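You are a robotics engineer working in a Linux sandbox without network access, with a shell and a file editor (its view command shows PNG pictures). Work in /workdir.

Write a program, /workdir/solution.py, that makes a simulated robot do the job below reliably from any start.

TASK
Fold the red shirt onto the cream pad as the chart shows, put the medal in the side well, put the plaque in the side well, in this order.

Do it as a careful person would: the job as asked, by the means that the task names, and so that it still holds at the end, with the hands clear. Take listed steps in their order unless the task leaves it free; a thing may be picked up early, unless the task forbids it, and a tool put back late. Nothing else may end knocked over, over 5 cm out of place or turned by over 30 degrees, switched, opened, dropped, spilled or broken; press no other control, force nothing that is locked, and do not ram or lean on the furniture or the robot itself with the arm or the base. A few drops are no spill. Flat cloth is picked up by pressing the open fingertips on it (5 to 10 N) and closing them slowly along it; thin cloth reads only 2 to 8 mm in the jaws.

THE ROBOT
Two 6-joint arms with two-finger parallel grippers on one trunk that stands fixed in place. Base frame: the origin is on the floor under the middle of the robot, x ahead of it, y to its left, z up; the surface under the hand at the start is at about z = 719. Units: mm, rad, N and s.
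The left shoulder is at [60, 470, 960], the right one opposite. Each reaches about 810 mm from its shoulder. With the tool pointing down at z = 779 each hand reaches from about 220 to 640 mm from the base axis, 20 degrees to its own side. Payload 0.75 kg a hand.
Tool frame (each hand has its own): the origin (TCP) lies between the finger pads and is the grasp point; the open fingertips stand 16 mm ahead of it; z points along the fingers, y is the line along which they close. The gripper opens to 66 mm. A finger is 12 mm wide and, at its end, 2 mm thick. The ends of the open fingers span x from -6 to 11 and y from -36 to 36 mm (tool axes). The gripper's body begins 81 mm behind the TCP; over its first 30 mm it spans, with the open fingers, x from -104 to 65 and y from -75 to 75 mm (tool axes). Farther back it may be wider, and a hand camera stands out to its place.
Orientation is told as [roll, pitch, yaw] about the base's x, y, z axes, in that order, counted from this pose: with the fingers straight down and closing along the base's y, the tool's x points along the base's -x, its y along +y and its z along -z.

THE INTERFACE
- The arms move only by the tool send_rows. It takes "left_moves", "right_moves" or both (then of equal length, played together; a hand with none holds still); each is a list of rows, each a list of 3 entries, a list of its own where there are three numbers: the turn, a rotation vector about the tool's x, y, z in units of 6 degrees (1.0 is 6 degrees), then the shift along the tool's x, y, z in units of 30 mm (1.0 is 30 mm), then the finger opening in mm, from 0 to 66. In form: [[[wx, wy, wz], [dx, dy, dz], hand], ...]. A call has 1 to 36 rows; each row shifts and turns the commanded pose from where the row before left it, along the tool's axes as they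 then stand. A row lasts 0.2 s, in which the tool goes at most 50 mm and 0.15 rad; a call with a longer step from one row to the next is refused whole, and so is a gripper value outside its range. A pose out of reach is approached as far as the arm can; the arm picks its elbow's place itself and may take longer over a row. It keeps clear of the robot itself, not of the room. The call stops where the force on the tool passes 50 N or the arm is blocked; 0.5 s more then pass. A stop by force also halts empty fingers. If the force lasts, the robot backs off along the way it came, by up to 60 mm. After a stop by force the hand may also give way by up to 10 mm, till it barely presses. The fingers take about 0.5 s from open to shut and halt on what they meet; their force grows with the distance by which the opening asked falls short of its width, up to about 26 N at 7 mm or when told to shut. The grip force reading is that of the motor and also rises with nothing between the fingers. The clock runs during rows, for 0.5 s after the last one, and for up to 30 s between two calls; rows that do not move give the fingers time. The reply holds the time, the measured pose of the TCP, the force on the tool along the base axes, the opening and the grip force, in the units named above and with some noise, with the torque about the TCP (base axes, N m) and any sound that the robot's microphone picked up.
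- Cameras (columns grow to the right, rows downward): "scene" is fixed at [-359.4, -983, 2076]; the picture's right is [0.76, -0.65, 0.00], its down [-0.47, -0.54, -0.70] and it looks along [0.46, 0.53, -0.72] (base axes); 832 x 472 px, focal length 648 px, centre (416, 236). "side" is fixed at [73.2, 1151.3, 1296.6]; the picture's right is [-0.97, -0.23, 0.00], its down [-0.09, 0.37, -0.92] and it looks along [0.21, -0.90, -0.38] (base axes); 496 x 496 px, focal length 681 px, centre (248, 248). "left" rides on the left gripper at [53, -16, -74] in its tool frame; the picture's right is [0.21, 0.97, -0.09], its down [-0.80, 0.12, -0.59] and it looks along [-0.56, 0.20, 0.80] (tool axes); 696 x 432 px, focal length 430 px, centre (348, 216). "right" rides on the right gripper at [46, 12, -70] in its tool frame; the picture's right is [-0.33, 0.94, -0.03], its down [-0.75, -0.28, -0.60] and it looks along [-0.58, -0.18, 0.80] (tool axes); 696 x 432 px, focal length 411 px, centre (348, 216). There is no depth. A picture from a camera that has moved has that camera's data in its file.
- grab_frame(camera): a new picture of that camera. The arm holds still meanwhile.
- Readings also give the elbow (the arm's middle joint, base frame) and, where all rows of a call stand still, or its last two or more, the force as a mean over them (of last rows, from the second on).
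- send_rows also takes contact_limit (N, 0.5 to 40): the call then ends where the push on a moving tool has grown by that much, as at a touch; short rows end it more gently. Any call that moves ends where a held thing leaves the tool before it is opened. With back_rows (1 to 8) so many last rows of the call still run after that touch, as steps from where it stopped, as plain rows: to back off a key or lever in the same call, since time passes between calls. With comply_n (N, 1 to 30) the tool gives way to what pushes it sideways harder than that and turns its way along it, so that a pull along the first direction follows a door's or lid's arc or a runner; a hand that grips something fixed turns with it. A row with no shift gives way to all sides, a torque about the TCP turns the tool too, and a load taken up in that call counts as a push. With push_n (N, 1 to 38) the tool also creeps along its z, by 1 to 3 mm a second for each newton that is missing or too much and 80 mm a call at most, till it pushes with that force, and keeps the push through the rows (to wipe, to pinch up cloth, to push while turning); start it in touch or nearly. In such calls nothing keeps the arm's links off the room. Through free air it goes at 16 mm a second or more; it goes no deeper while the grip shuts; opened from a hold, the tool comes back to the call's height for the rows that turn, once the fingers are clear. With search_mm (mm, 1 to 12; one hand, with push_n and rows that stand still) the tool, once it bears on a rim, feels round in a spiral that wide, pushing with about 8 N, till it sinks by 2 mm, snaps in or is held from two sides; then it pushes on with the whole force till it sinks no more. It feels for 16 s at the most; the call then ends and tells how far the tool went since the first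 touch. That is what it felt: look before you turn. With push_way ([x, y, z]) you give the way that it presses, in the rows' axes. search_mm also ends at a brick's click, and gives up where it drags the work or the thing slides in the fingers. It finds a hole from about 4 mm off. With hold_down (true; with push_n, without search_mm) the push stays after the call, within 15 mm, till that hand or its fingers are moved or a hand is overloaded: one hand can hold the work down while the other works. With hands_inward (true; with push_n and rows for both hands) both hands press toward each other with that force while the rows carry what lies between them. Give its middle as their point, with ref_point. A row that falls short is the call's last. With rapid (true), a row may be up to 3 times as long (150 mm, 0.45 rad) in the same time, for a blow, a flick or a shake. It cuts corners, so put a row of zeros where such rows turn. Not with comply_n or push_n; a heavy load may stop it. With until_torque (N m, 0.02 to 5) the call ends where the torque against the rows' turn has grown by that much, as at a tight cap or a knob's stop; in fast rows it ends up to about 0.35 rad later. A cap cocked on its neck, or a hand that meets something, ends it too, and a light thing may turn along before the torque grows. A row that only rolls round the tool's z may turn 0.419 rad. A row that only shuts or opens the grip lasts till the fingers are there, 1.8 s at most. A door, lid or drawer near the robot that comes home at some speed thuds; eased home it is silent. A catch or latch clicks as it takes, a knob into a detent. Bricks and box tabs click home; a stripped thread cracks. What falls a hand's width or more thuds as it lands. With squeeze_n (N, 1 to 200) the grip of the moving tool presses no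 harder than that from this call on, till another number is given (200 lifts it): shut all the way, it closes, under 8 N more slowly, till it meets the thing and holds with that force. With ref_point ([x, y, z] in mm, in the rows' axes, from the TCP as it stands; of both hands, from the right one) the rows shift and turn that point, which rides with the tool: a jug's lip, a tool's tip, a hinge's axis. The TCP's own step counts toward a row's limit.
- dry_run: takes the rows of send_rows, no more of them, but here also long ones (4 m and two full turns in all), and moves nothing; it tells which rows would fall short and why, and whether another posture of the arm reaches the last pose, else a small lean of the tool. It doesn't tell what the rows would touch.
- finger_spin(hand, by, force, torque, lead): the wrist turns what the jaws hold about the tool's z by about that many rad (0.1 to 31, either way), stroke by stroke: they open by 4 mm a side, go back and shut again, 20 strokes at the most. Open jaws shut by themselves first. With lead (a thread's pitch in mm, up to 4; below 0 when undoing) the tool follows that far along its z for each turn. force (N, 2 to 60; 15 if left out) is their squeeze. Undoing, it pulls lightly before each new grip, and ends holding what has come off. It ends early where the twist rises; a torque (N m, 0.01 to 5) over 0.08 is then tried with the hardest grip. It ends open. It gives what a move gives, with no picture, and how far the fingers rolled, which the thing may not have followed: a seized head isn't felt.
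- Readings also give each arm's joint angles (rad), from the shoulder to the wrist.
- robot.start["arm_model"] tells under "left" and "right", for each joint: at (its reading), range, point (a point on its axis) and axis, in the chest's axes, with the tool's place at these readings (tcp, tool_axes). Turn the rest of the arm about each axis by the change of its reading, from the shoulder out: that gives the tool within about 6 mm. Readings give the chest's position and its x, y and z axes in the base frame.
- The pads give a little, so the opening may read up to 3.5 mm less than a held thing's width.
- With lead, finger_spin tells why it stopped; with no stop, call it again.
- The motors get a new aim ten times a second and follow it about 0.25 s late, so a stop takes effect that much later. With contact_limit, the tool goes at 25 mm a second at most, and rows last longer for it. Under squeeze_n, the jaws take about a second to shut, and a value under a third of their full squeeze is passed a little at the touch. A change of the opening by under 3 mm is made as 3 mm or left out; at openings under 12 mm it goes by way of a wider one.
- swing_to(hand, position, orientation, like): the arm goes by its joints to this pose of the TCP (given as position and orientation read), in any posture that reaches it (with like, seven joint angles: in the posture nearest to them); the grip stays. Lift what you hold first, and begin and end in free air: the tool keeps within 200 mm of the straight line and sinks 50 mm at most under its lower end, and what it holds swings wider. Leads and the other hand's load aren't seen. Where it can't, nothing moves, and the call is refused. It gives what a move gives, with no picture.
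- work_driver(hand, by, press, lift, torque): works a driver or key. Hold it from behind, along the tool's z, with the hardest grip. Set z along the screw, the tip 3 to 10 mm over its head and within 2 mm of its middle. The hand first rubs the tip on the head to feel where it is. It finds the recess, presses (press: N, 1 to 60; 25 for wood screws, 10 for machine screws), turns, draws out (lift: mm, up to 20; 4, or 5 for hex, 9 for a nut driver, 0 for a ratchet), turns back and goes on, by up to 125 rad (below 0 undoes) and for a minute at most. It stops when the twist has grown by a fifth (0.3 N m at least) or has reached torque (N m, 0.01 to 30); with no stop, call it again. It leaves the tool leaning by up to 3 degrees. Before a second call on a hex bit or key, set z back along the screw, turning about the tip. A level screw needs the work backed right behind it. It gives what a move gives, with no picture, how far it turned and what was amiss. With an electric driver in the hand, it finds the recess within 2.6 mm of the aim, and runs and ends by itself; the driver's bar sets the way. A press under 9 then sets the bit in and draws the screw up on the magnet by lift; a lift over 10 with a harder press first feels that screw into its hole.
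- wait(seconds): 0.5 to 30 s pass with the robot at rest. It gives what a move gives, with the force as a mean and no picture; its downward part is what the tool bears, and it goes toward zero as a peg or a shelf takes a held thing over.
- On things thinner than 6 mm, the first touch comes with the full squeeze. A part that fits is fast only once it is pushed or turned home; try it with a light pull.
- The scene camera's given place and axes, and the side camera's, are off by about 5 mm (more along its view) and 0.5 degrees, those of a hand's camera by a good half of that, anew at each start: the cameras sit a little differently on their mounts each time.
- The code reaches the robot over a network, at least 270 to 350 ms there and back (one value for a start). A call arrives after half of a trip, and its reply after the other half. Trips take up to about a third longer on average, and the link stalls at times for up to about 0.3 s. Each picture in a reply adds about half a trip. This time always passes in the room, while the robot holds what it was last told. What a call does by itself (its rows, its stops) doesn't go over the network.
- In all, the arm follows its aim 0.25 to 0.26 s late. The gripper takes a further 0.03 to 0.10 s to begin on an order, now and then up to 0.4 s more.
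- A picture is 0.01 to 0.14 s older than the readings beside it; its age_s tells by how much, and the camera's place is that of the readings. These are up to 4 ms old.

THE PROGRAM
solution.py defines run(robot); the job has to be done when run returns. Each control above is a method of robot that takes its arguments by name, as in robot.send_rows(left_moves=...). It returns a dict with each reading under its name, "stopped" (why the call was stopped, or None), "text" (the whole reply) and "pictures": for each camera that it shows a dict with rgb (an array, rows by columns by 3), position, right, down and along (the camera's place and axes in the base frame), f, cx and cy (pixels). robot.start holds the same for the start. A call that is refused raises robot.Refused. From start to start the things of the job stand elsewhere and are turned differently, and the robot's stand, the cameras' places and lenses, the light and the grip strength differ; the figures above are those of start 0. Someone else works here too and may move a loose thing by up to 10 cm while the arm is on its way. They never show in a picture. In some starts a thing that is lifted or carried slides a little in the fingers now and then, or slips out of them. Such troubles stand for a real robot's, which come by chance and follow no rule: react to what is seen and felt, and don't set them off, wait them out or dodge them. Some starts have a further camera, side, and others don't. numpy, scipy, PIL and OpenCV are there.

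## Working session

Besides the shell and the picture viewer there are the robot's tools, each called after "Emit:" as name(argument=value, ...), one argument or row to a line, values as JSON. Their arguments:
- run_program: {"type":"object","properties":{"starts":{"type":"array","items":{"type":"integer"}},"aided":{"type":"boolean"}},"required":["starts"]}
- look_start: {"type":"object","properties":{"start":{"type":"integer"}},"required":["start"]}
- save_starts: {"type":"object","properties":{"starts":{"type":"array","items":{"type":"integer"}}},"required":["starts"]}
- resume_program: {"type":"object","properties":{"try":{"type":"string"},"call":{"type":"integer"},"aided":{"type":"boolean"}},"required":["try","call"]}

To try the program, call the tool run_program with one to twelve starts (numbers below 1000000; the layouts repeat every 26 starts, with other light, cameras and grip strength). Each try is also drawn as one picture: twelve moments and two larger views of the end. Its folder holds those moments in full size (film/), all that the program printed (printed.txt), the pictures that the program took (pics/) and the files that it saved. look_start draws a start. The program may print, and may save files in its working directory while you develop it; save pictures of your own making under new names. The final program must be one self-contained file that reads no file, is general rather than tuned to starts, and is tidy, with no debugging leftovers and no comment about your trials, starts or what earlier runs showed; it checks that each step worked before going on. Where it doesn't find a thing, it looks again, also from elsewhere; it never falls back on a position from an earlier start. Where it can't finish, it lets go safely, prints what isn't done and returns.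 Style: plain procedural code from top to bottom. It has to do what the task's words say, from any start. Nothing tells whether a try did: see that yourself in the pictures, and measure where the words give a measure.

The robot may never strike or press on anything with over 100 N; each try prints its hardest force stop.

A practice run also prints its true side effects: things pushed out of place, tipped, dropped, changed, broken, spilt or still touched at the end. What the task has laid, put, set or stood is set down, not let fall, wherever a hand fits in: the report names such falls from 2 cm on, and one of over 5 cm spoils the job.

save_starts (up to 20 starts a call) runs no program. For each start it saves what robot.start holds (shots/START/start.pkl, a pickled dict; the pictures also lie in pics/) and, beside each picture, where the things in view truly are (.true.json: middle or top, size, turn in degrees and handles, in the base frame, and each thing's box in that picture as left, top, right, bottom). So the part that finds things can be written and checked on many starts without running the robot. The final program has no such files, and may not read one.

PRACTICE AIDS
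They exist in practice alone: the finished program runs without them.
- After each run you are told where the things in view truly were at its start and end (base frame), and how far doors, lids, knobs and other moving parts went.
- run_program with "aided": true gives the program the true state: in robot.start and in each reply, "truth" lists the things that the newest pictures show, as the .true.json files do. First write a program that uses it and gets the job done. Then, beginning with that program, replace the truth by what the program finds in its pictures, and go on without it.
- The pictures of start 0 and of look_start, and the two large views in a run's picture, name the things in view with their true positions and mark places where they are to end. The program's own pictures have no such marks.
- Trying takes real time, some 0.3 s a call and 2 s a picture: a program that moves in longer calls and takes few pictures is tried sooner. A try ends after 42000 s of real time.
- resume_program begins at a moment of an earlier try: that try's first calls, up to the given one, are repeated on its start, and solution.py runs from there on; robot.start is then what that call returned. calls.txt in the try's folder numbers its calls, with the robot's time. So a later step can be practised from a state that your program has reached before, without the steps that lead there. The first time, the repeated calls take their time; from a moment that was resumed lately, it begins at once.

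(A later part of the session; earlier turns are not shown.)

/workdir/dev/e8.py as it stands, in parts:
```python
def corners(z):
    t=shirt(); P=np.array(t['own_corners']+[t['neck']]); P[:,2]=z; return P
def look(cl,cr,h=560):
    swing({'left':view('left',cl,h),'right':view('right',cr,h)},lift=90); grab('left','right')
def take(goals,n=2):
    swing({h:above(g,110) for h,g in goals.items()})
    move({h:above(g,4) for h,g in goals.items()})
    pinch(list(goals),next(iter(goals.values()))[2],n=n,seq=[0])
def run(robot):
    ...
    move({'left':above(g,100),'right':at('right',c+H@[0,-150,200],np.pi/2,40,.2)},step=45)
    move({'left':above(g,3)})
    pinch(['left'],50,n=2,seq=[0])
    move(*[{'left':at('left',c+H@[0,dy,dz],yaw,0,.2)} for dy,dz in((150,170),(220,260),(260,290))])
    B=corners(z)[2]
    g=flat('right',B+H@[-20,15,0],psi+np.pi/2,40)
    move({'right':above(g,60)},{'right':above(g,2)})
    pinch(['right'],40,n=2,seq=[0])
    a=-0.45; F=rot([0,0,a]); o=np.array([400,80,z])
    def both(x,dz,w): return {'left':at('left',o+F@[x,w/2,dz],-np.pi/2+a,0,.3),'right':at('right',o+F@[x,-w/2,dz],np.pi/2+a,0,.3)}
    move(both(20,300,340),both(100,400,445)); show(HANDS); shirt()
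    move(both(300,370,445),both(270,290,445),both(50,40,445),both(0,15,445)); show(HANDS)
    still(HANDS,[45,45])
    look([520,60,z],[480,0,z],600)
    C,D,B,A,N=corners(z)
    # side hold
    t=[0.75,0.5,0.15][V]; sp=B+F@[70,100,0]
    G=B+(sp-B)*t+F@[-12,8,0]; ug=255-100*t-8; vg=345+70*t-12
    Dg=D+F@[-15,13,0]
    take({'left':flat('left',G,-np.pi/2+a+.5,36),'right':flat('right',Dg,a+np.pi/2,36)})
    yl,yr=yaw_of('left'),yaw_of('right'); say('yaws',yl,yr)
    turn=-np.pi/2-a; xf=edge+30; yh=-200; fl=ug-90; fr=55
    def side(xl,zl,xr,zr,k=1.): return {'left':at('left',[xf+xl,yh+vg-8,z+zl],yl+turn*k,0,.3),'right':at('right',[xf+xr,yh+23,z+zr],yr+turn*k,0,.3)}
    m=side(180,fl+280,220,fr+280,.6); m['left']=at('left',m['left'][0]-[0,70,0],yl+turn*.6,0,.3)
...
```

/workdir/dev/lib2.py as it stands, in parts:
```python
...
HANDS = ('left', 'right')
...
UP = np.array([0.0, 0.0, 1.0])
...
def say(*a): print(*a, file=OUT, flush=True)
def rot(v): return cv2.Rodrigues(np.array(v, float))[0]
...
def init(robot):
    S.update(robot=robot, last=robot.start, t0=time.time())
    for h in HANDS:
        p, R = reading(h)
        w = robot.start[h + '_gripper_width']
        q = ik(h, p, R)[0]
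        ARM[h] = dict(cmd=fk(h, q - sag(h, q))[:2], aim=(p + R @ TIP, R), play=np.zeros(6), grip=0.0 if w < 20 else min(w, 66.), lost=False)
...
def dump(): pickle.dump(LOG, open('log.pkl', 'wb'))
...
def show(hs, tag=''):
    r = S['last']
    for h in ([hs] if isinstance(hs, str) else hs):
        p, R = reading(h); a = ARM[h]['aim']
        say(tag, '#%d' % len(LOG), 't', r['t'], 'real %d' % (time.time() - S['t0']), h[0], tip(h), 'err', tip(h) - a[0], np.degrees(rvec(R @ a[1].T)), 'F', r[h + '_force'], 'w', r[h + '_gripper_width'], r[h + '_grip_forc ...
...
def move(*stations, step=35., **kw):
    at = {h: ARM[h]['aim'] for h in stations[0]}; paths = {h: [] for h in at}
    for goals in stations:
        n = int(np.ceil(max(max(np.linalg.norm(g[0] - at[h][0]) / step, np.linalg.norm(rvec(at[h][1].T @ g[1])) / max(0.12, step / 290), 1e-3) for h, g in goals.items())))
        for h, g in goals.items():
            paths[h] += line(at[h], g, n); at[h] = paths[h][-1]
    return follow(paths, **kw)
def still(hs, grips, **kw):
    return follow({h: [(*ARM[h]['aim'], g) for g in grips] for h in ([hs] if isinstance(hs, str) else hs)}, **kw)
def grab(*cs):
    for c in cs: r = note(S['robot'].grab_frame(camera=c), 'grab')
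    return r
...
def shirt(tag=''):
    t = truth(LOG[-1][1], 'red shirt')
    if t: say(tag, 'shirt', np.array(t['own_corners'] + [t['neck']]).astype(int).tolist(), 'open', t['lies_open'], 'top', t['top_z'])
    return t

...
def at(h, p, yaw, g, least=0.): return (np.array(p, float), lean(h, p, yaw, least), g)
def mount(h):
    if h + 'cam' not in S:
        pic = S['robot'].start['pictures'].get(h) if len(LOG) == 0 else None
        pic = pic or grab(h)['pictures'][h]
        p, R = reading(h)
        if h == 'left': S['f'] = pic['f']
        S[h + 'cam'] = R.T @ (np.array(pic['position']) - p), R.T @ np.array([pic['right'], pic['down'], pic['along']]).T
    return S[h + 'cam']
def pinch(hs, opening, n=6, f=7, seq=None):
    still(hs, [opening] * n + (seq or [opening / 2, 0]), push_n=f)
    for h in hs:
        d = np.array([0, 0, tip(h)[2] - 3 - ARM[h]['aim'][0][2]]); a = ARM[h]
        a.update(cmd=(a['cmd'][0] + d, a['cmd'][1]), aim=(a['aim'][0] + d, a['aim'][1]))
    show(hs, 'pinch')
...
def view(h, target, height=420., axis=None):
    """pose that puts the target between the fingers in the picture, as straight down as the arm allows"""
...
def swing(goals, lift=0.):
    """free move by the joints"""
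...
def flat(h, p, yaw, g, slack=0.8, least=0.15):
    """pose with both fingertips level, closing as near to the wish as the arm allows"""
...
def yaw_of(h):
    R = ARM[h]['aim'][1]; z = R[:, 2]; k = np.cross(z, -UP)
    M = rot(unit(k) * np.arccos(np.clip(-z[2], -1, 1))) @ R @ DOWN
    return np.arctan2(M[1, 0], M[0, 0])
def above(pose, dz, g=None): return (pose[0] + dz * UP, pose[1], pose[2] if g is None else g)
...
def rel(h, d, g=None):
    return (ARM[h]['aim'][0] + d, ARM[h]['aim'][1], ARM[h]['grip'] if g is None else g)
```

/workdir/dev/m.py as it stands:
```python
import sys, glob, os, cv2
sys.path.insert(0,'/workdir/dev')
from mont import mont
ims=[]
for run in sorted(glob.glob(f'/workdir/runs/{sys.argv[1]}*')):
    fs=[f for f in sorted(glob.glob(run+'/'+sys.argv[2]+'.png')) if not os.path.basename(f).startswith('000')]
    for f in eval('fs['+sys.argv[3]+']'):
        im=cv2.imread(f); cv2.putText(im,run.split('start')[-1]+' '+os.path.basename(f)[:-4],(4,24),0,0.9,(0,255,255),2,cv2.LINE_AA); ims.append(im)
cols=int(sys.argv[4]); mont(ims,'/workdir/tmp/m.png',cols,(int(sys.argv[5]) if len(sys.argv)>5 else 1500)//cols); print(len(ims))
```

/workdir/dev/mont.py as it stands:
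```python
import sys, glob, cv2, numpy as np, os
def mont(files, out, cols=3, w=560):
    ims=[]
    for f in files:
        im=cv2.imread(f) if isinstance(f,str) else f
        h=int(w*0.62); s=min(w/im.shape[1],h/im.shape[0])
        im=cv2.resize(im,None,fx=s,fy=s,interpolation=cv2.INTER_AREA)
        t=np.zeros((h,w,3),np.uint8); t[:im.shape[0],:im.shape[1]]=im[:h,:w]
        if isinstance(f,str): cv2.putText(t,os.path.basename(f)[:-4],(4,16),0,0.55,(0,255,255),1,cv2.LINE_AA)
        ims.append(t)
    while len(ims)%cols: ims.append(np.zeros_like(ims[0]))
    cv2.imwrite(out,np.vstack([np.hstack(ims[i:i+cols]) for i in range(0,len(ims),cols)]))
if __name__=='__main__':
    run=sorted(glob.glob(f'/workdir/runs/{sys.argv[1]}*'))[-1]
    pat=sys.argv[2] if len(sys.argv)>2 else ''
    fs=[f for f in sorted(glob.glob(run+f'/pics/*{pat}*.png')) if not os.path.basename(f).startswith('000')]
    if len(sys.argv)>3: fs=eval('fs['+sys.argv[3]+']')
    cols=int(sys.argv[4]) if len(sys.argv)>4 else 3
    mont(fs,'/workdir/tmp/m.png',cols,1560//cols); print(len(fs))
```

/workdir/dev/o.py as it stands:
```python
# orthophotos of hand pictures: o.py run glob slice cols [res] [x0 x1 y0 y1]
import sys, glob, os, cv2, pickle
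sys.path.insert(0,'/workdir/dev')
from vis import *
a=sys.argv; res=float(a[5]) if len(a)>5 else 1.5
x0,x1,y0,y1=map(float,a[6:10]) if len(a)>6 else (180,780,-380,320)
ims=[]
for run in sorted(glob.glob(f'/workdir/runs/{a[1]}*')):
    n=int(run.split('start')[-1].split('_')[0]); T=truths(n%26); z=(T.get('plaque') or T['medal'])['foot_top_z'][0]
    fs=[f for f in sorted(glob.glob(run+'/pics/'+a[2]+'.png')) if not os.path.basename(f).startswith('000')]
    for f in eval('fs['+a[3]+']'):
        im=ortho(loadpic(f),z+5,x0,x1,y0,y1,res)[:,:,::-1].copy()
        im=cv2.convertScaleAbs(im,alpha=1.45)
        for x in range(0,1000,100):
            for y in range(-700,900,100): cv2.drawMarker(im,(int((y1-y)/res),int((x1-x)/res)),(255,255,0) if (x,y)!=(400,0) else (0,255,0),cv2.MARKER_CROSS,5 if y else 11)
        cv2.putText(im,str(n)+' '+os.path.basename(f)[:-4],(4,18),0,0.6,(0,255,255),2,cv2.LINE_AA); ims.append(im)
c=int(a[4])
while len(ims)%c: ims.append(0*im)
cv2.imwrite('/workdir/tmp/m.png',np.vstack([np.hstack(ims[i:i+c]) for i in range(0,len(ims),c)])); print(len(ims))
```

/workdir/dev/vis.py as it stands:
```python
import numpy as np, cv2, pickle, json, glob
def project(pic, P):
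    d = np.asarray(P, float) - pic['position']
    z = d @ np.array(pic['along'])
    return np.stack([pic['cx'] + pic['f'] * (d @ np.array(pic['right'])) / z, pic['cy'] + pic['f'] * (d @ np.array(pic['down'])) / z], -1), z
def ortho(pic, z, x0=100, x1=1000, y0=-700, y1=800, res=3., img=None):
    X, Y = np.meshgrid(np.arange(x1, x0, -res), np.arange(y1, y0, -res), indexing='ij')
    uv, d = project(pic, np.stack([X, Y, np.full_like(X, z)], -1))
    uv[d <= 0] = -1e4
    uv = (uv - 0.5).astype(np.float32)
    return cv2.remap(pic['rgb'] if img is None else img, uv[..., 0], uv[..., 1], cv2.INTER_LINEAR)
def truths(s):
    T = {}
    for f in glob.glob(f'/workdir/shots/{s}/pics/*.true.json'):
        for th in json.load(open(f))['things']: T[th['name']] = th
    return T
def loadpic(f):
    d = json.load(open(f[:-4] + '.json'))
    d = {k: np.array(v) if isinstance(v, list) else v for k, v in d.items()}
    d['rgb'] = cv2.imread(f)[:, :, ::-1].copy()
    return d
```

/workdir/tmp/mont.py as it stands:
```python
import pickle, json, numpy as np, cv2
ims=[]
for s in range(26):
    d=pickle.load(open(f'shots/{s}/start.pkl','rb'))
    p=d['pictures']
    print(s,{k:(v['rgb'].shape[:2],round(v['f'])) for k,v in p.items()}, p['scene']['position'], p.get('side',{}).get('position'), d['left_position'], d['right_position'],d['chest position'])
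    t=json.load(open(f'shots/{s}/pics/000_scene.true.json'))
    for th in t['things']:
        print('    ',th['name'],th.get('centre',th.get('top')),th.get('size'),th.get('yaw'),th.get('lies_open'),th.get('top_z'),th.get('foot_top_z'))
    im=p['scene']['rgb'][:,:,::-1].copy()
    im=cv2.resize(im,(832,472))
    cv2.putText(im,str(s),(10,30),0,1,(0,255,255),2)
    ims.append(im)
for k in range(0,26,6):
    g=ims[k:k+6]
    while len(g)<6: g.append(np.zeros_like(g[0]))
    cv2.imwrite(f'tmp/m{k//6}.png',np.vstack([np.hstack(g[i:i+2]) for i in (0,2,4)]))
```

View /workdir/tmp/m2.png

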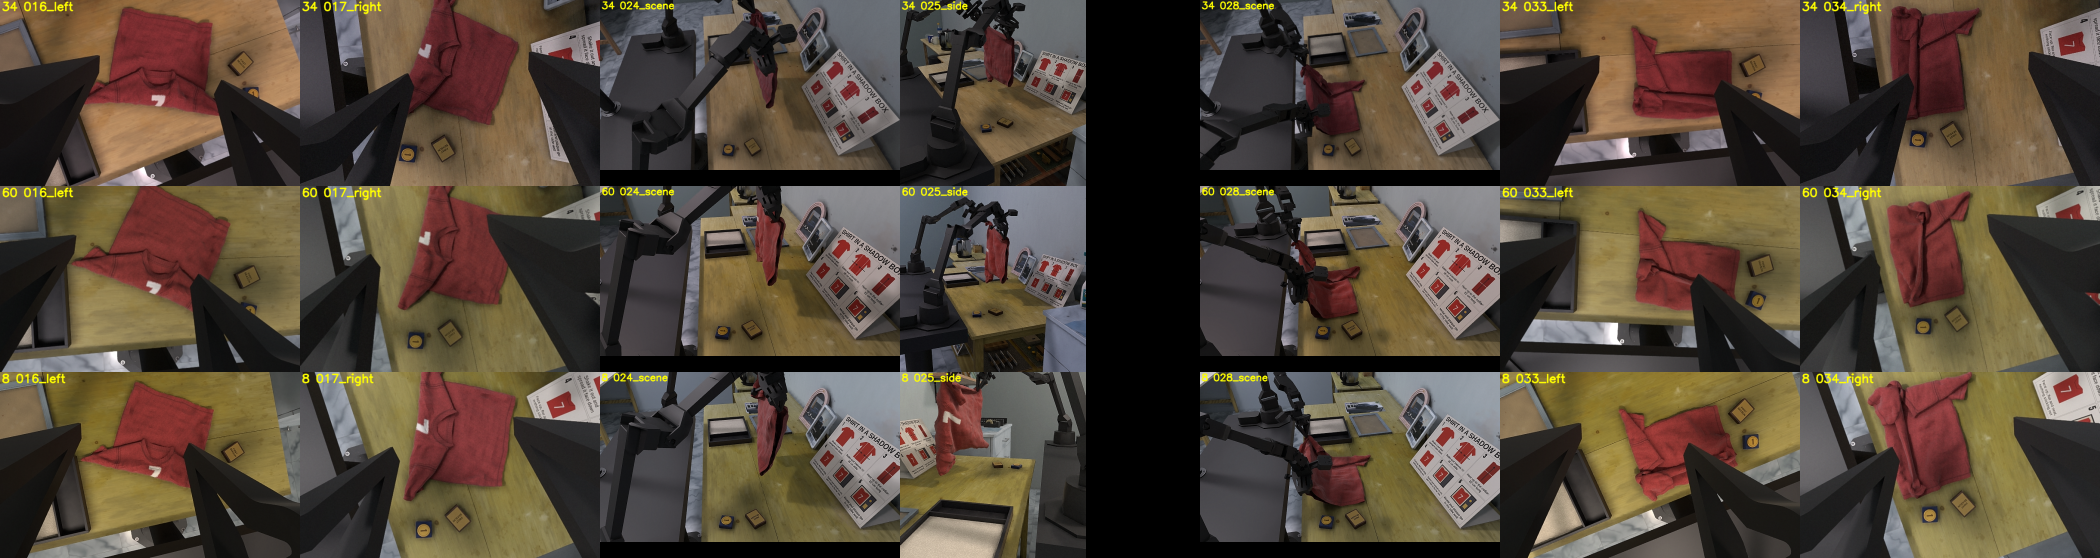

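View /workdir/tmp/m.png

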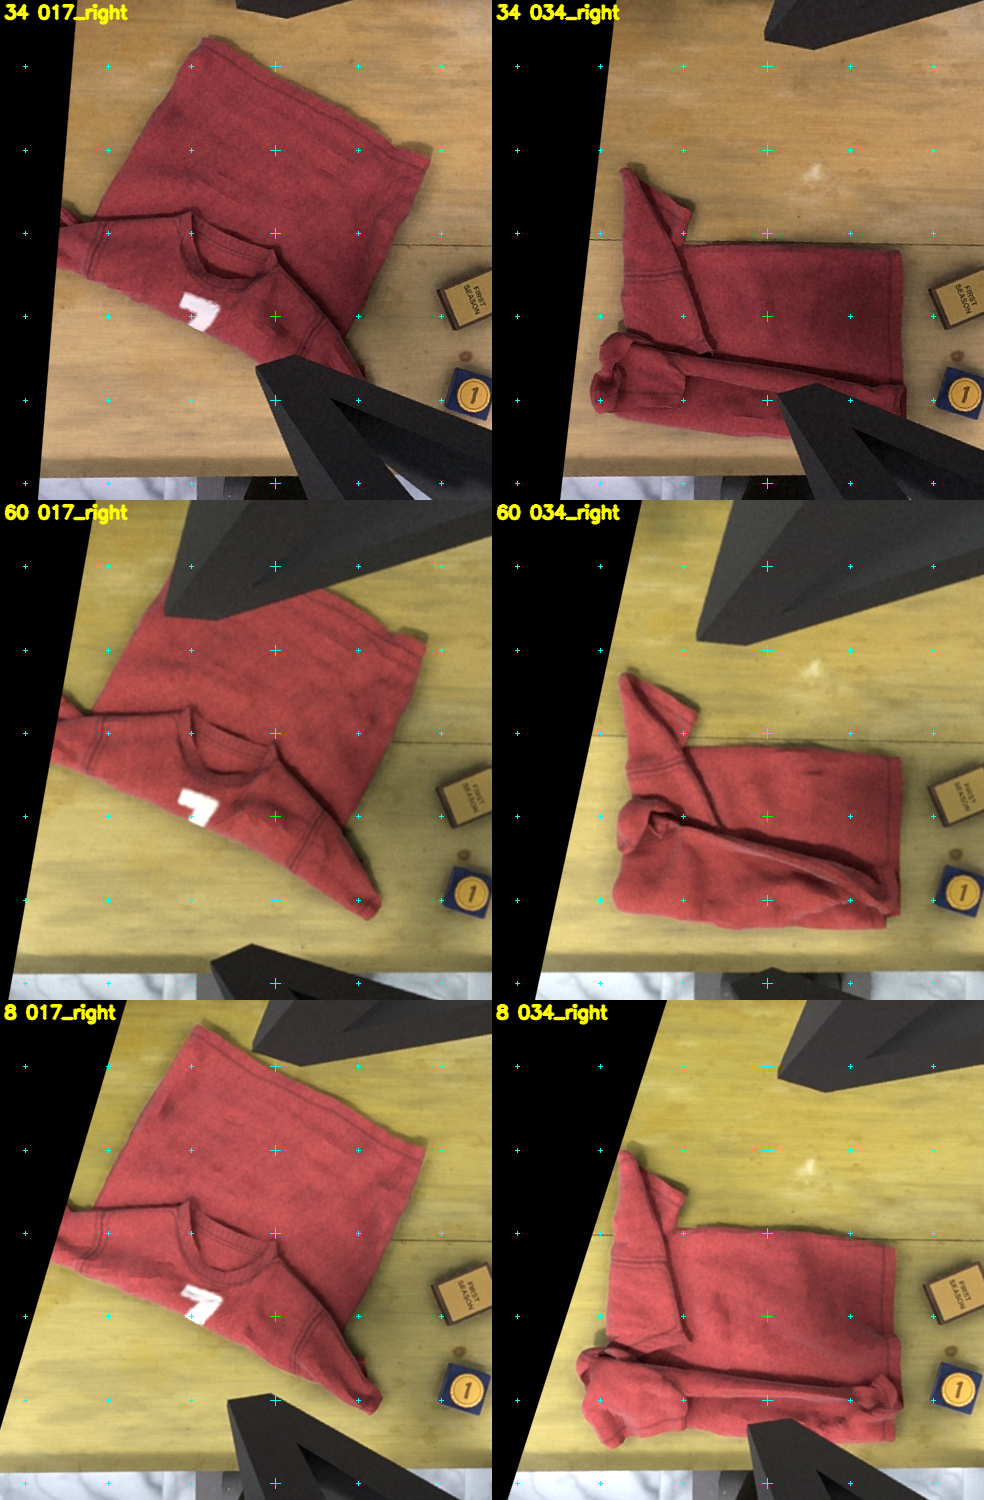

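```bash
cd /workdir && sed -n 9,13p runs/014_start8/calls.txt && python3 - <<'E'
s=open('dev/e8.py').read()
open('dev/lib2.py','a').write(s[:s.index('def run')])
E
cat > dev/e9.py <<'E'
def run(robot):
    init(robot); mount('left'); mount('right'); z=724
    C,D,B,A,N=corners(z)
    a=-0.45; F=rot([0,0,a])
    swing({'left':view('left',N,420)})
    for p,f,o in ((N+F@[110,-60,0],7,36),(N+F@[100,0,0],2,30),(N+F@[-25,-85,0],2,30),(N+F@[-25,-85,0],6,30)):
        g=flat('right',p,a+np.pi/2,o)
        swing({'right':above(g,60)}); move({'right':above(g,10)})
        pinch(['right'],o,n=2,f=f,seq=[0])
        move({'right':rel('right',70*UP)}); show('right'); shirt(); grab('left','side')
        move({'right':rel('right',-55*UP)},{'right':rel('right',-55*UP,30)},{'right':rel('right',-55*UP,30)},{'right':rel('right',0*UP,30)})
    grab('left')
    dump()
E
cat dev/lib2.py dev/e9.py > solution.py
```

```text
9 24.3 s send_rows
10 28.1 s send_rows
11 28.5 s grab_frame
12 29.0 s grab_frame
13 32.3 s send_rows
```

Emit:
resume_program(
  try="014_start8",
  call=10,
  aided=true,
)

```text
start 8: the program ran to its end; ended at 78 s after 32 calls; force stops 0; side effects: none; picture: runs/015_start8/film.png
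truly, at the start (base frame, mm): red shirt middle [399.0, -20.0, 746.0], its own corners (two of the hem, then the upper outer ends) [[344.0, -24.0, 727.0], [405.0, -16.0, 726.0], [408.0, -90.0, 726.0], [400.0, 103.0, 726.0]], the middle of its top edge [455.0, -4.0, 726.0], 22% lying open; medal middle [324.0, -254.0, 735.0], turned -107.0 degrees; side well top [395.0, 351.0, 730.0], turned -89.0 degrees; plaque middle [437.0, -257.0, 733.0], turned -157.0 degrees; shadow box middle [392.0, 461.0, 740.0], turned -89.0 degrees
truly, at the end (base frame, mm): red shirt middle [518.0, -3.0, 733.0], its own corners (two of the hem, then the upper outer ends) [[749.0, 12.0, 735.0], [648.0, -165.0, 735.0], [376.0, -175.0, 734.0], [562.0, 239.0, 734.0]], the middle of its top edge [511.0, -18.0, 732.0], 62% lying open; medal middle [324.0, -254.0, 735.0], turned -107.0 degrees; plaque middle [437.0, -257.0, 733.0], turned -157.0 degrees
truly, parts that move: white frame strut turns from 0 (shut) to 38 (open) degrees: 38.4 at the start, 38.4 to 38.4 on the way, 38.4 at the end
```

```bash
cd /workdir && R=$(ls runs | tail -1 | cut -c1-3) && cat runs/${R}_*/out.txt && python3 dev/m.py $R 'pics/*' '-9:' 4 2000
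```

```text
 shirt [[740, 67, 731], [604, -199, 737], [321, -153, 731], [511, 283, 733], [508, 22, 731]] open 0.72 top 750.0
pinch #6 t 37.1 real 20 r [585.3 -74.7 733.9] err [4.3 5.1 3. ] [ 1.1 -0.4 -0.8] F [-5.8, -3.2, 7.0] w 3.1 28.8 
 #7 t 38.4 real 30 r [582.  -79.  789.8] err [  1.1   0.9 -11.1] [ 0.1  0.7 -1. ] F [0.6, 0.8, -1.7] w 3.1 29.0 
 shirt [[738, 42, 735], [625, -165, 735], [352, -175, 730], [517, 269, 733], [528, 9, 735]] open 0.62 top 794.0
pinch #13 t 50.7 real 106 r [601.  -12.8 737. ] err [3.  8.7 3. ] [ 1.3 -1.1 -0.3] F [3.8, 3.7, 4.1] w 4.0 8.6 
 #14 t 52.1 real 117 r [594.7 -20.  792.2] err [ -3.3   1.5 -11.8] [-0.3  0.9 -0.9] F [4.8, 3.9, -1.7] w 4.0 8.1 
 shirt [[738, 12, 733], [644, -164, 734], [355, -176, 731], [543, 252, 732], [536, -2, 757]] open 0.58 top 798.0
pinch #20 t 59.8 real 154 r [444.4 -36.6 732.7] err [-4.1  7.1  3. ] [ 0.2  0.2 -0.4] F [0.7, 1.2, 4.2] w 2.7 28.8 
 #21 t 61.1 real 163 r [444.8 -37.4 798.5] err [-3.8  6.2 -1.2] [ 0.1  0.4 -0.3] F [0.1, 1.0, -2.1] w 2.7 29.2 
 shirt [[749, 12, 735], [648, -164, 735], [377, -165, 729], [554, 246, 734], [520, -15, 738]] open 0.58 top 806.0
pinch #27 t 73.0 real 232 r [442.4 -37.5 732.9] err [-6.1  6.1  3. ] [ 0.1  0.5 -0.4] F [-2.3, -3.4, 6.9] w 3.1 6.1 
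 #28 t 74.2 real 240 r [444.  -37.2 799.1] err [-4.5  6.5 -0.8] [ 0.   0.4 -0.4] F [1.0, 0.8, -1.9] w 2.9 5.1 
 shirt [[749, 12, 735], [648, -165, 735], [384, -168, 730], [562, 240, 732], [513, -17, 742]] open 0.59 top 812.0
9
```

View /workdir/tmp/m.png

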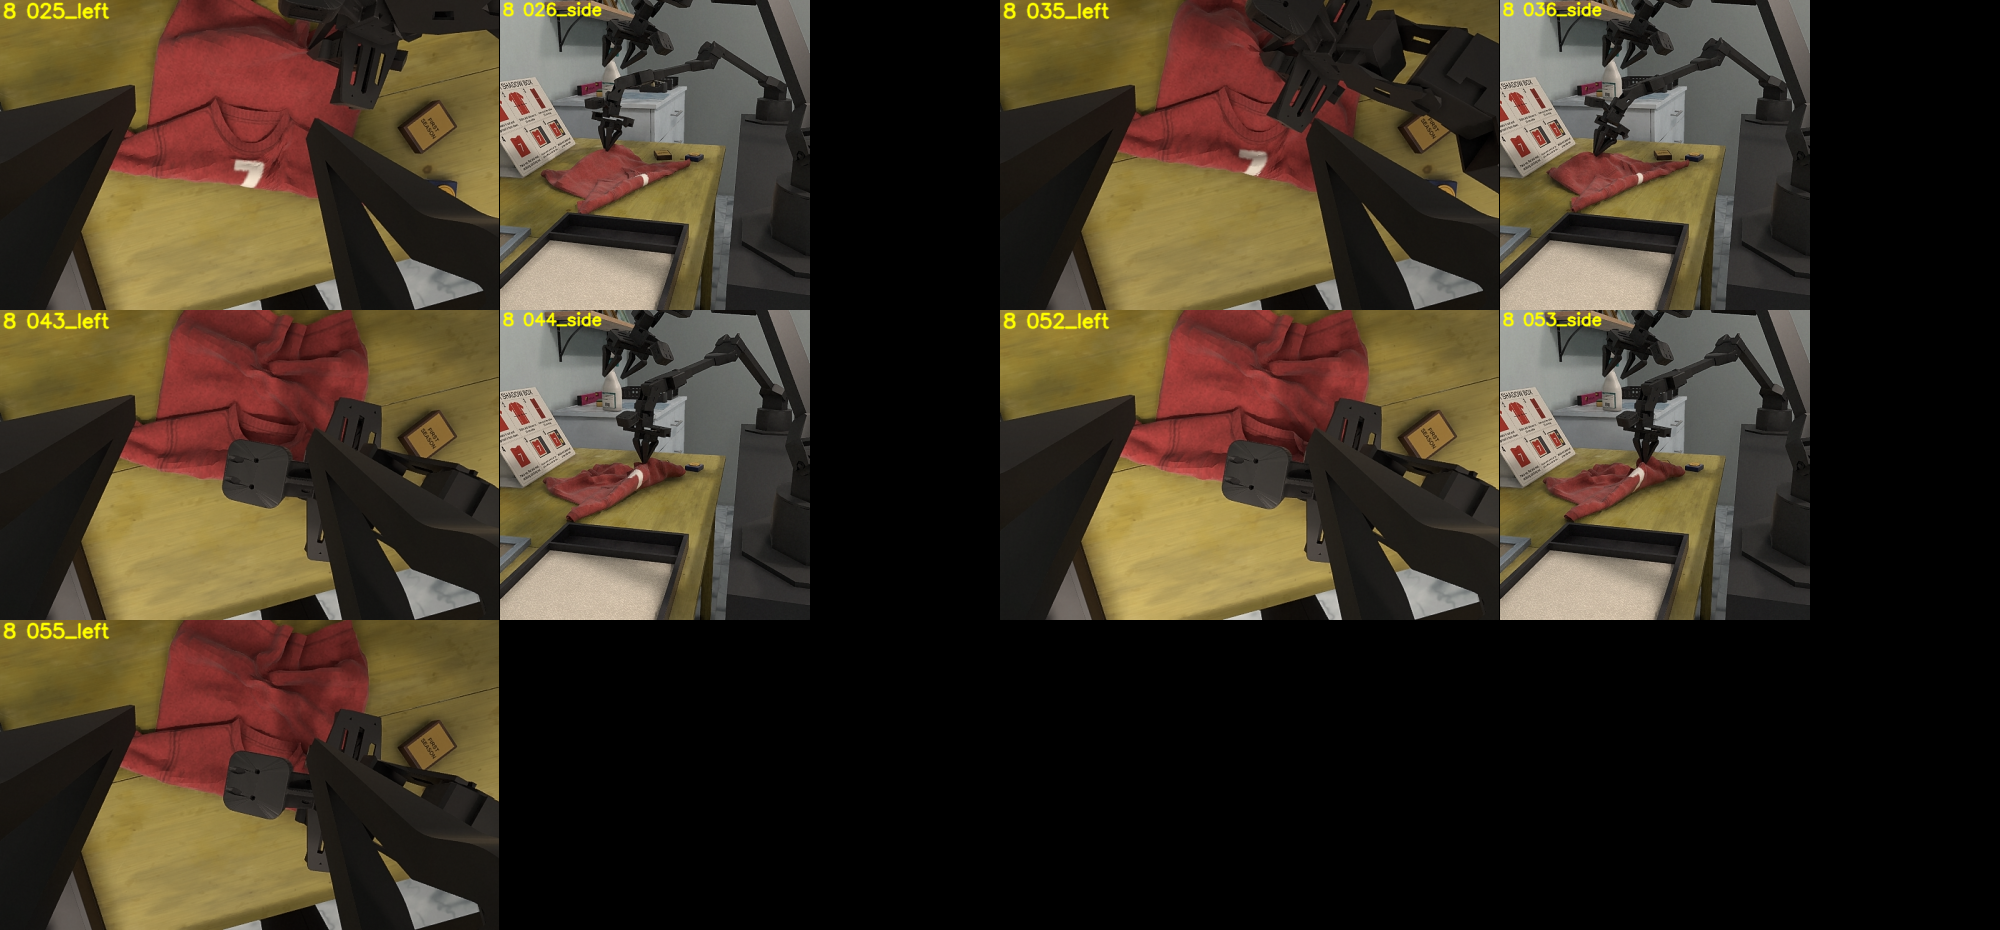

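```bash
cd /workdir && python3 - <<'E'
s=open('dev/e8.py').read()
s=s[s.index('def run'):s.index('    # side hold')]
s=s.replace("o=np.array([400,80,z])","o=np.array([390,45,z])").replace("look([520,60,z],[480,0,z],600)","move({h:rel(h,90*UP) for h in HANDS})")
open('dev/pre.py','w').write(s)
E
cat > dev/e10.py <<'E'
    Dg=D+F@[-15,13,0]; xf=edge+50; yh=-200
    if V<2:
        G=N+F@[[-28,-128,0],[-42,-156,0]][V]
        take({'left':flat('left',G,a-.5,30),'right':flat('right',Dg,a+np.pi/2,30)})
        yl,yr=yaw_of('left'),yaw_of('right'); say('yaws',yl,yr)
        turn=-np.pi/2-a; fl=[38,60][V]; fr=48; sep=[350,335][V]
        def side(xl,zl,xr,zr,k=1.): return {'left':at('left',[xf+xl,yh+20+sep,z+zl],yl+turn*k,0,.3),'right':at('right',[xf+xr,yh+20,z+zr],yr+turn*k,0,.3)}
        m=side(110,fl+230,240,fr+230,.6); m['left']=at('left',m['left'][0]-[0,40,0],yl+turn*.6,0,.3)
        move({h:rel(h,80*UP) for h in HANDS},m,side(260,fl+380,260,fr+380)); show(HANDS); shirt(); grab('scene','side')
        move(side(400,fl+370,400,fr+370),side(345,fl+320,345,fr+320),side(0,fl+70,0,fr+70)); show(HANDS); shirt(); grab('scene')
        move(side(5,fl+5,5,fr+5),side(fl+5,18,fr+5,18)); shirt()
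    else:
        take({'left':flat('left',N+F@[-35,122,0],a+.3,30),'right':flat('right',N+F@[-28,-128,0],a-.3,30)})
        yl,yr=yaw_of('left'),yaw_of('right'); say('yaws',yl,yr)
        def sh(x,y,dz,b):
            K=rot([0,0,b]); q=np.array([x,y,z+dz])
            return {'left':at('left',q+K@[0,122,0],yl+b-a,0,.3),'right':at('right',q-K@[0,122,0],yr+b-a,0,.3)}
        b=-1.4
        move(sh(*N[:2],100,a),sh(420,60,300,a),sh(430,110,420,b)); show(HANDS); shirt(); grab('scene','side')
        st=[sh(440,40,430,b),sh(450,-40,430,b),sh(452,-55,370,b),sh(450,-45,290,b),sh(445,0,220,b),sh(440,50,150,b),sh(435,95,90,b),sh(430,130,45,b),sh(428,160,15,b)]
        move(*st,step=130); show(HANDS); shirt(); grab('scene')
    still(HANDS,[40,40])
    look([450,100,z],[450,-40,z],600)
    shirt()
    dump()
E
cat dev/lib2.py dev/pre.py dev/e10.py > solution.py
```

```text
(no output)
```

Emit:
run_program(
  starts=[8,34,60],
  aided=true,
)

```text
start 8: the program ran to its end; ended at 59 s after 23 calls; force stops 0; side effects: none; picture: runs/016_start8/film.png
truly, at the start (base frame, mm): red shirt middle [399.0, -20.0, 746.0], its own corners (two of the hem, then the upper outer ends) [[344.0, -24.0, 727.0], [405.0, -16.0, 726.0], [408.0, -90.0, 726.0], [400.0, 103.0, 726.0]], the middle of its top edge [455.0, -4.0, 726.0], 22% lying open; medal middle [324.0, -254.0, 735.0], turned -107.0 degrees; side well top [395.0, 351.0, 730.0], turned -89.0 degrees; plaque middle [437.0, -257.0, 733.0], turned -157.0 degrees; shadow box middle [392.0, 461.0, 740.0], turned -89.0 degrees
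truly, at the end (base frame, mm): red shirt middle [402.0, 21.0, 732.0], its own corners (two of the hem, then the upper outer ends) [[524.0, -205.0, 726.0], [330.0, -181.0, 736.0], [254.0, 89.0, 728.0], [625.0, 125.0, 736.0]], the middle of its top edge [397.0, 211.0, 726.0], 72% lying open; medal middle [324.0, -254.0, 735.0], turned -107.0 degrees; side well top [395.0, 351.0, 730.0], turned -89.0 degrees; plaque middle [437.0, -257.0, 733.0], turned -157.0 degrees

start 34: the program ran to its end; ended at 64 s after 23 calls; force stops 0; side effects: none; picture: runs/016_start34/film.png
truly, at the start (base frame, mm): red shirt middle [399.0, -20.0, 746.0], its own corners (two of the hem, then the upper outer ends) [[344.0, -24.0, 727.0], [405.0, -16.0, 726.0], [408.0, -90.0, 726.0], [400.0, 103.0, 726.0]], the middle of its top edge [455.0, -4.0, 726.0], 22% lying open; medal middle [324.0, -254.0, 735.0], turned -107.0 degrees; side well top [395.0, 351.0, 730.0], turned -89.0 degrees; plaque middle [437.0, -257.0, 733.0], turned -157.0 degrees; shadow box middle [392.0, 461.0, 740.0], turned -89.0 degrees
truly, at the end (base frame, mm): red shirt middle [407.0, 21.0, 732.0], its own corners (two of the hem, then the upper outer ends) [[529.0, -208.0, 730.0], [326.0, -178.0, 737.0], [324.0, 101.0, 735.0], [625.0, 122.0, 737.0]], the middle of its top edge [386.0, 214.0, 726.0], 71% lying open; medal middle [324.0, -254.0, 735.0], turned -107.0 degrees; plaque middle [437.0, -257.0, 733.0], turned -157.0 degrees

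start 60: the program ran to its end; ended at 54 s after 22 calls; force stops 0; side effects: none; picture: runs/016_start60/film.png
truly, at the start (base frame, mm): red shirt middle [399.0, -20.0, 746.0], its own corners (two of the hem, then the upper outer ends) [[344.0, -24.0, 727.0], [405.0, -16.0, 726.0], [408.0, -90.0, 726.0], [400.0, 103.0, 726.0]], the middle of its top edge [455.0, -4.0, 726.0], 22% lying open; medal middle [324.0, -254.0, 735.0], turned -107.0 degrees; side well top [395.0, 351.0, 730.0], turned -89.0 degrees; plaque middle [437.0, -257.0, 733.0], turned -157.0 degrees
truly, at the end (base frame, mm): red shirt middle [447.0, 55.0, 733.0], its own corners (two of the hem, then the upper outer ends) [[579.0, 59.0, 726.0], [288.0, -7.0, 730.0], [328.0, 39.0, 743.0], [639.0, 142.0, 736.0]], the middle of its top edge [415.0, 210.0, 726.0], 61% lying open; medal middle [324.0, -254.0, 735.0], turned -107.0 degrees; side well top [395.0, 351.0, 730.0], turned -89.0 degrees; plaque middle [437.0, -257.0, 733.0], turned -157.0 degrees
truly, parts that move: white frame strut turns from 0 (shut) to 38 (open) degrees: 38.4 at the start, 38.4 to 38.4 on the way, 38.4 at the end
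```

```bash
cd /workdir && R=$(ls runs | tail -1 | cut -c1-3) && tail -n +10 runs/${R}_*/out.txt | cut -c1-150 && python3 dev/m.py $R 'pics/*' '-5:' 5 2100
```

```text
==> runs/016_start34/out.txt <==
pinch #13 t 42.4 real 222 l [ 389.8 -145.8  733.2] err [  3.5 -16.6   3. ] [-1.8 -0.8  0.1] F [-3.1, 6.7, 8.6] w 3.4 4.4 
pinch #13 t 42.4 real 222 r [ 573.4 -200.2  729.3] err [4.3 2.6 3. ] [ 0.3 -0.6  0. ] F [-2.2, -0.1, 8.2] w 4.3 22.5 
yaws -0.9500000000000001 1.1207963267948962
 #14 t 47.3 real 252 l [ 551.9  148.  1149.9] err [  1.9  -7.  -15.1] [0.3 0.1 0.2] F [-3.8, 2.2, -2.9] w 2.5 2.3 
 #14 t 47.3 real 252 r [ 551.1 -175.5 1147.3] err [ 1.1  4.5 -5.7] [-0.1 -0.1  0.3] F [-4.2, -2.6, -3.0] w 4.0 23.8 
 shirt [[572, -224, 889], [543, -177, 1132], [578, 87, 1114], [576, 89, 760], [617, 174, 1005]] open 0.2 top 1158.0
 #17 t 53.4 real 285 l [290.7 149.5 841.1] err [  0.7  -5.5 -13.9] [0.2 0.1 0. ] F [0.1, -0.1, 0.7] w 2.5 2.8 
 #17 t 53.4 real 285 r [ 291.6 -178.4  836.1] err [ 1.6  1.6 -6.9] [-0.2  0.1 -0.2] F [0.3, 0.9, 0.6] w 4.0 23.3 
 shirt [[527, -217, 731], [282, -182, 824], [327, 93, 804], [634, 104, 737], [398, 204, 737]] open 0.77 top 844.0
 shirt [[527, -217, 731], [333, -181, 730], [335, 98, 735], [634, 104, 737], [402, 205, 726]] open 0.69 top 762.0
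 shirt [[529, -208, 730], [326, -178, 737], [324, 101, 735], [625, 122, 737], [386, 214, 726]] open 0.71 top 761.0

==> runs/016_start60/out.txt <==
pinch #13 t 38.0 real 192 l [515.7 118.2 728.6] err [ 1.1 -0.9  3. ] [-0.1 -0.2  0.3] F [-2.4, 2.1, 9.3] w 3.0 7.3 
pinch #13 t 38.0 real 192 r [ 414.8 -108.7  729.6] err [2.7 0.4 3. ] [ 0.4 -0.5  0.2] F [-0.5, 0.2, 8.1] w 2.2 2.6 
yaws -0.15000000000000013 -0.7500000000000002
 #14 t 43.0 real 222 l [ 551.2  129.7 1139.9] err [ 1.  -1.1 -5.1] [ 0.3  0.3 -0.1] F [-4.0, 2.4, -3.8] w 2.7 6.6 
 #14 t 43.0 real 222 r [ 310.8   86.5 1141.5] err [ 1.  -2.7 -3.5] [-0.2  0.  -0.1] F [-1.1, -3.6, -1.1] w 1.9 2.5 
 shirt [[584, 135, 747], [293, 128, 739], [300, 22, 1040], [597, 128, 1026], [438, 88, 1137]] open 0.18 top 1146.0
 #17 t 47.2 real 248 l [550.1 184.2 737.7] err [ 1.9  3.4 -2.3] [ 0.   0.1 -0.2] F [1.8, -2.1, -0.1] w 2.7 6.6 
 #17 t 47.2 real 248 r [309.3 135.7 742.2] err [ 1.5 -3.6  2.2] [ 0.1 -0.1 -0.2] F [-1.7, -5.1, 1.4] w 1.1 24.6 
 shirt [[579, 59, 726], [288, -7, 728], [335, 33, 748], [638, 142, 737], [434, 155, 758]] open 0.55 top 773.0
 shirt [[579, 59, 726], [288, -7, 730], [328, 39, 743], [639, 142, 736], [415, 210, 726]] open 0.61 top 756.0

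==> runs/016_start8/out.txt <==
pinch #13 t 37.5 real 209 l [ 423.6 -131.4  732.7] err [  6.5 -17.3   3. ] [-1.6 -0.9 -0. ] F [-4.0, 7.0, 8.8] w 3.8 10.1 
pinch #13 t 37.5 real 209 r [ 583.1 -211.4  729.5] err [ 1.9 -0.6  3. ] [ 0.3 -0.4  0.3] F [-2.6, -0.8, 7.7] w 4.4 7.1 
yaws -0.9500000000000001 1.1207963267948962
 #14 t 42.3 real 245 l [ 553.8  158.2 1126.7] err [  3.8 -11.8 -16.3] [ 0.2  0.1 -0. ] F [-5.3, 2.4, -3.9] w 3.6 10.0 
 #14 t 42.3 real 245 r [ 548.7 -176.  1146.9] err [-1.3  4.  -6.1] [ 0.  -0.1  0.5] F [-4.5, -1.7, -3.9] w 4.0 6.6 
 shirt [[565, -205, 878], [542, -175, 1137], [497, 99, 1039], [626, 110, 777], [624, 137, 1040]] open 0.19 top 1156.0
 #17 t 48.6 real 282 l [294.9 163.9 818. ] err [  4.9  -6.1 -15. ] [0.2 0.1 0.2] F [0.7, -0.2, -0.1] w 3.4 9.2 
 #17 t 48.6 real 282 r [ 289.8 -181.2  834.3] err [-0.2 -1.2 -8.7] [-0.2  0.4 -0.3] F [0.6, 1.1, 0.0] w 4.0 6.7 
 shirt [[524, -203, 726], [283, -183, 827], [253, 107, 728], [624, 124, 737], [390, 205, 768]] open 0.76 top 841.0
 shirt [[524, -204, 726], [332, -181, 730], [257, 95, 736], [624, 124, 737], [406, 205, 726]] open 0.7 top 757.0
 shirt [[524, -205, 726], [330, -181, 736], [254, 89, 728], [625, 125, 736], [397, 211, 726]] open 0.72 top 764.0
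15
```

View /workdir/tmp/m.png

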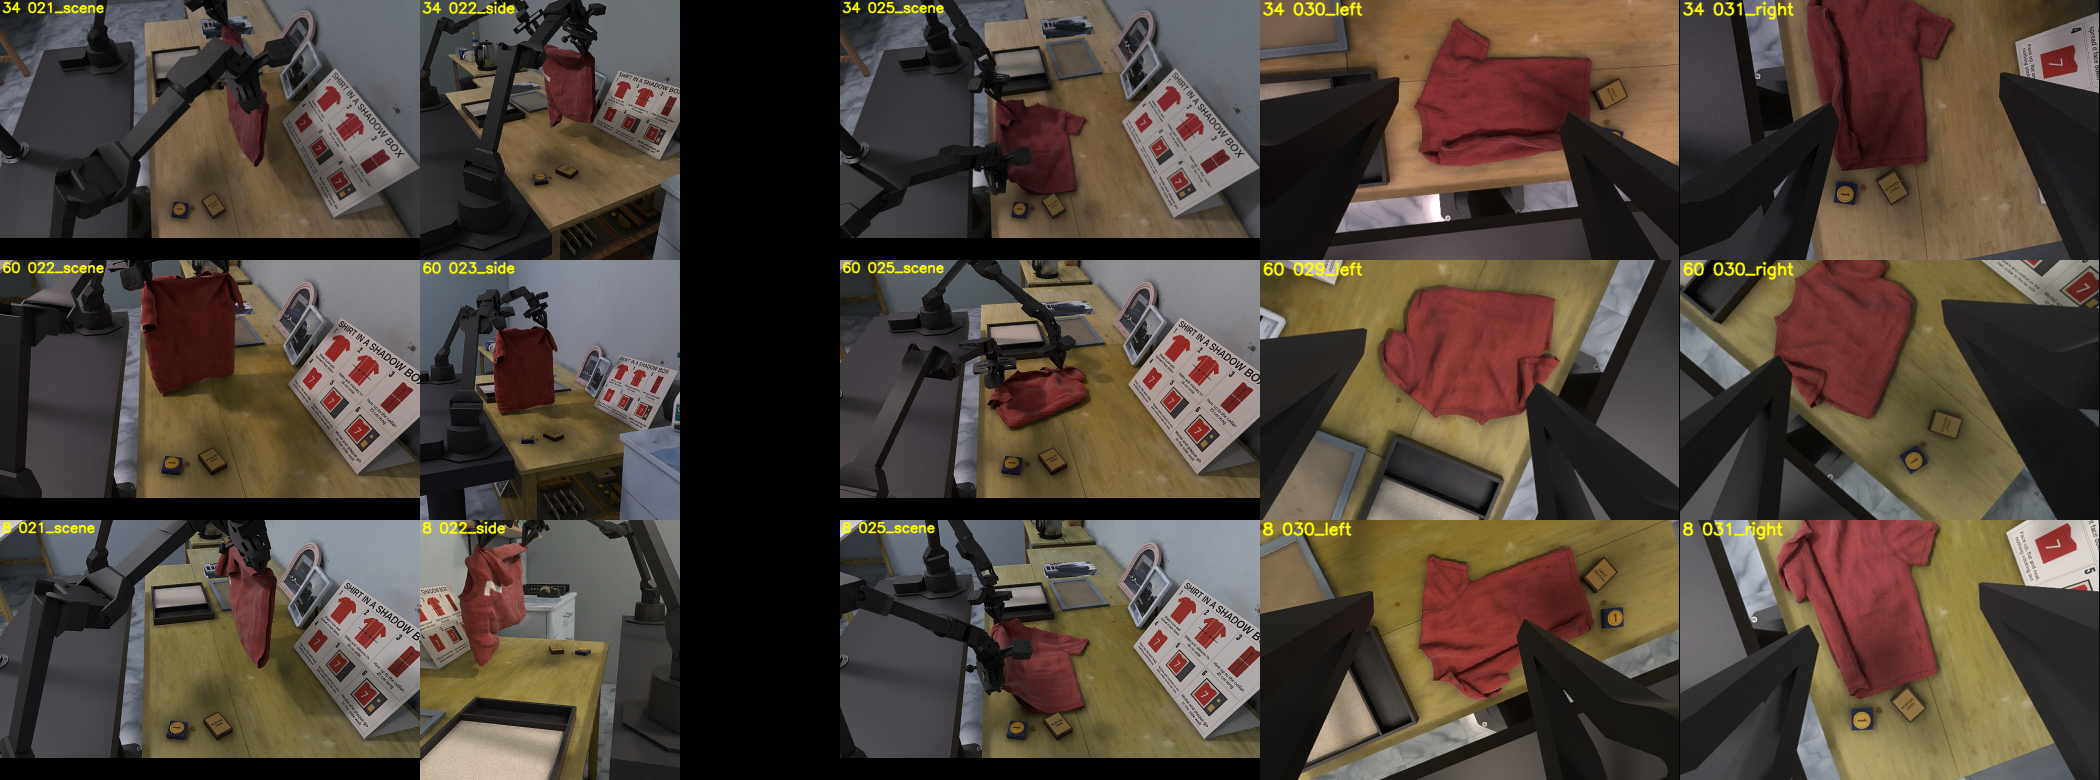

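```bash
cd /workdir && python3 dev/o.py '016_start[38]' '*[fh]t' '-2:' 2 0.7 220 680 -250 260
```

```text
4
```

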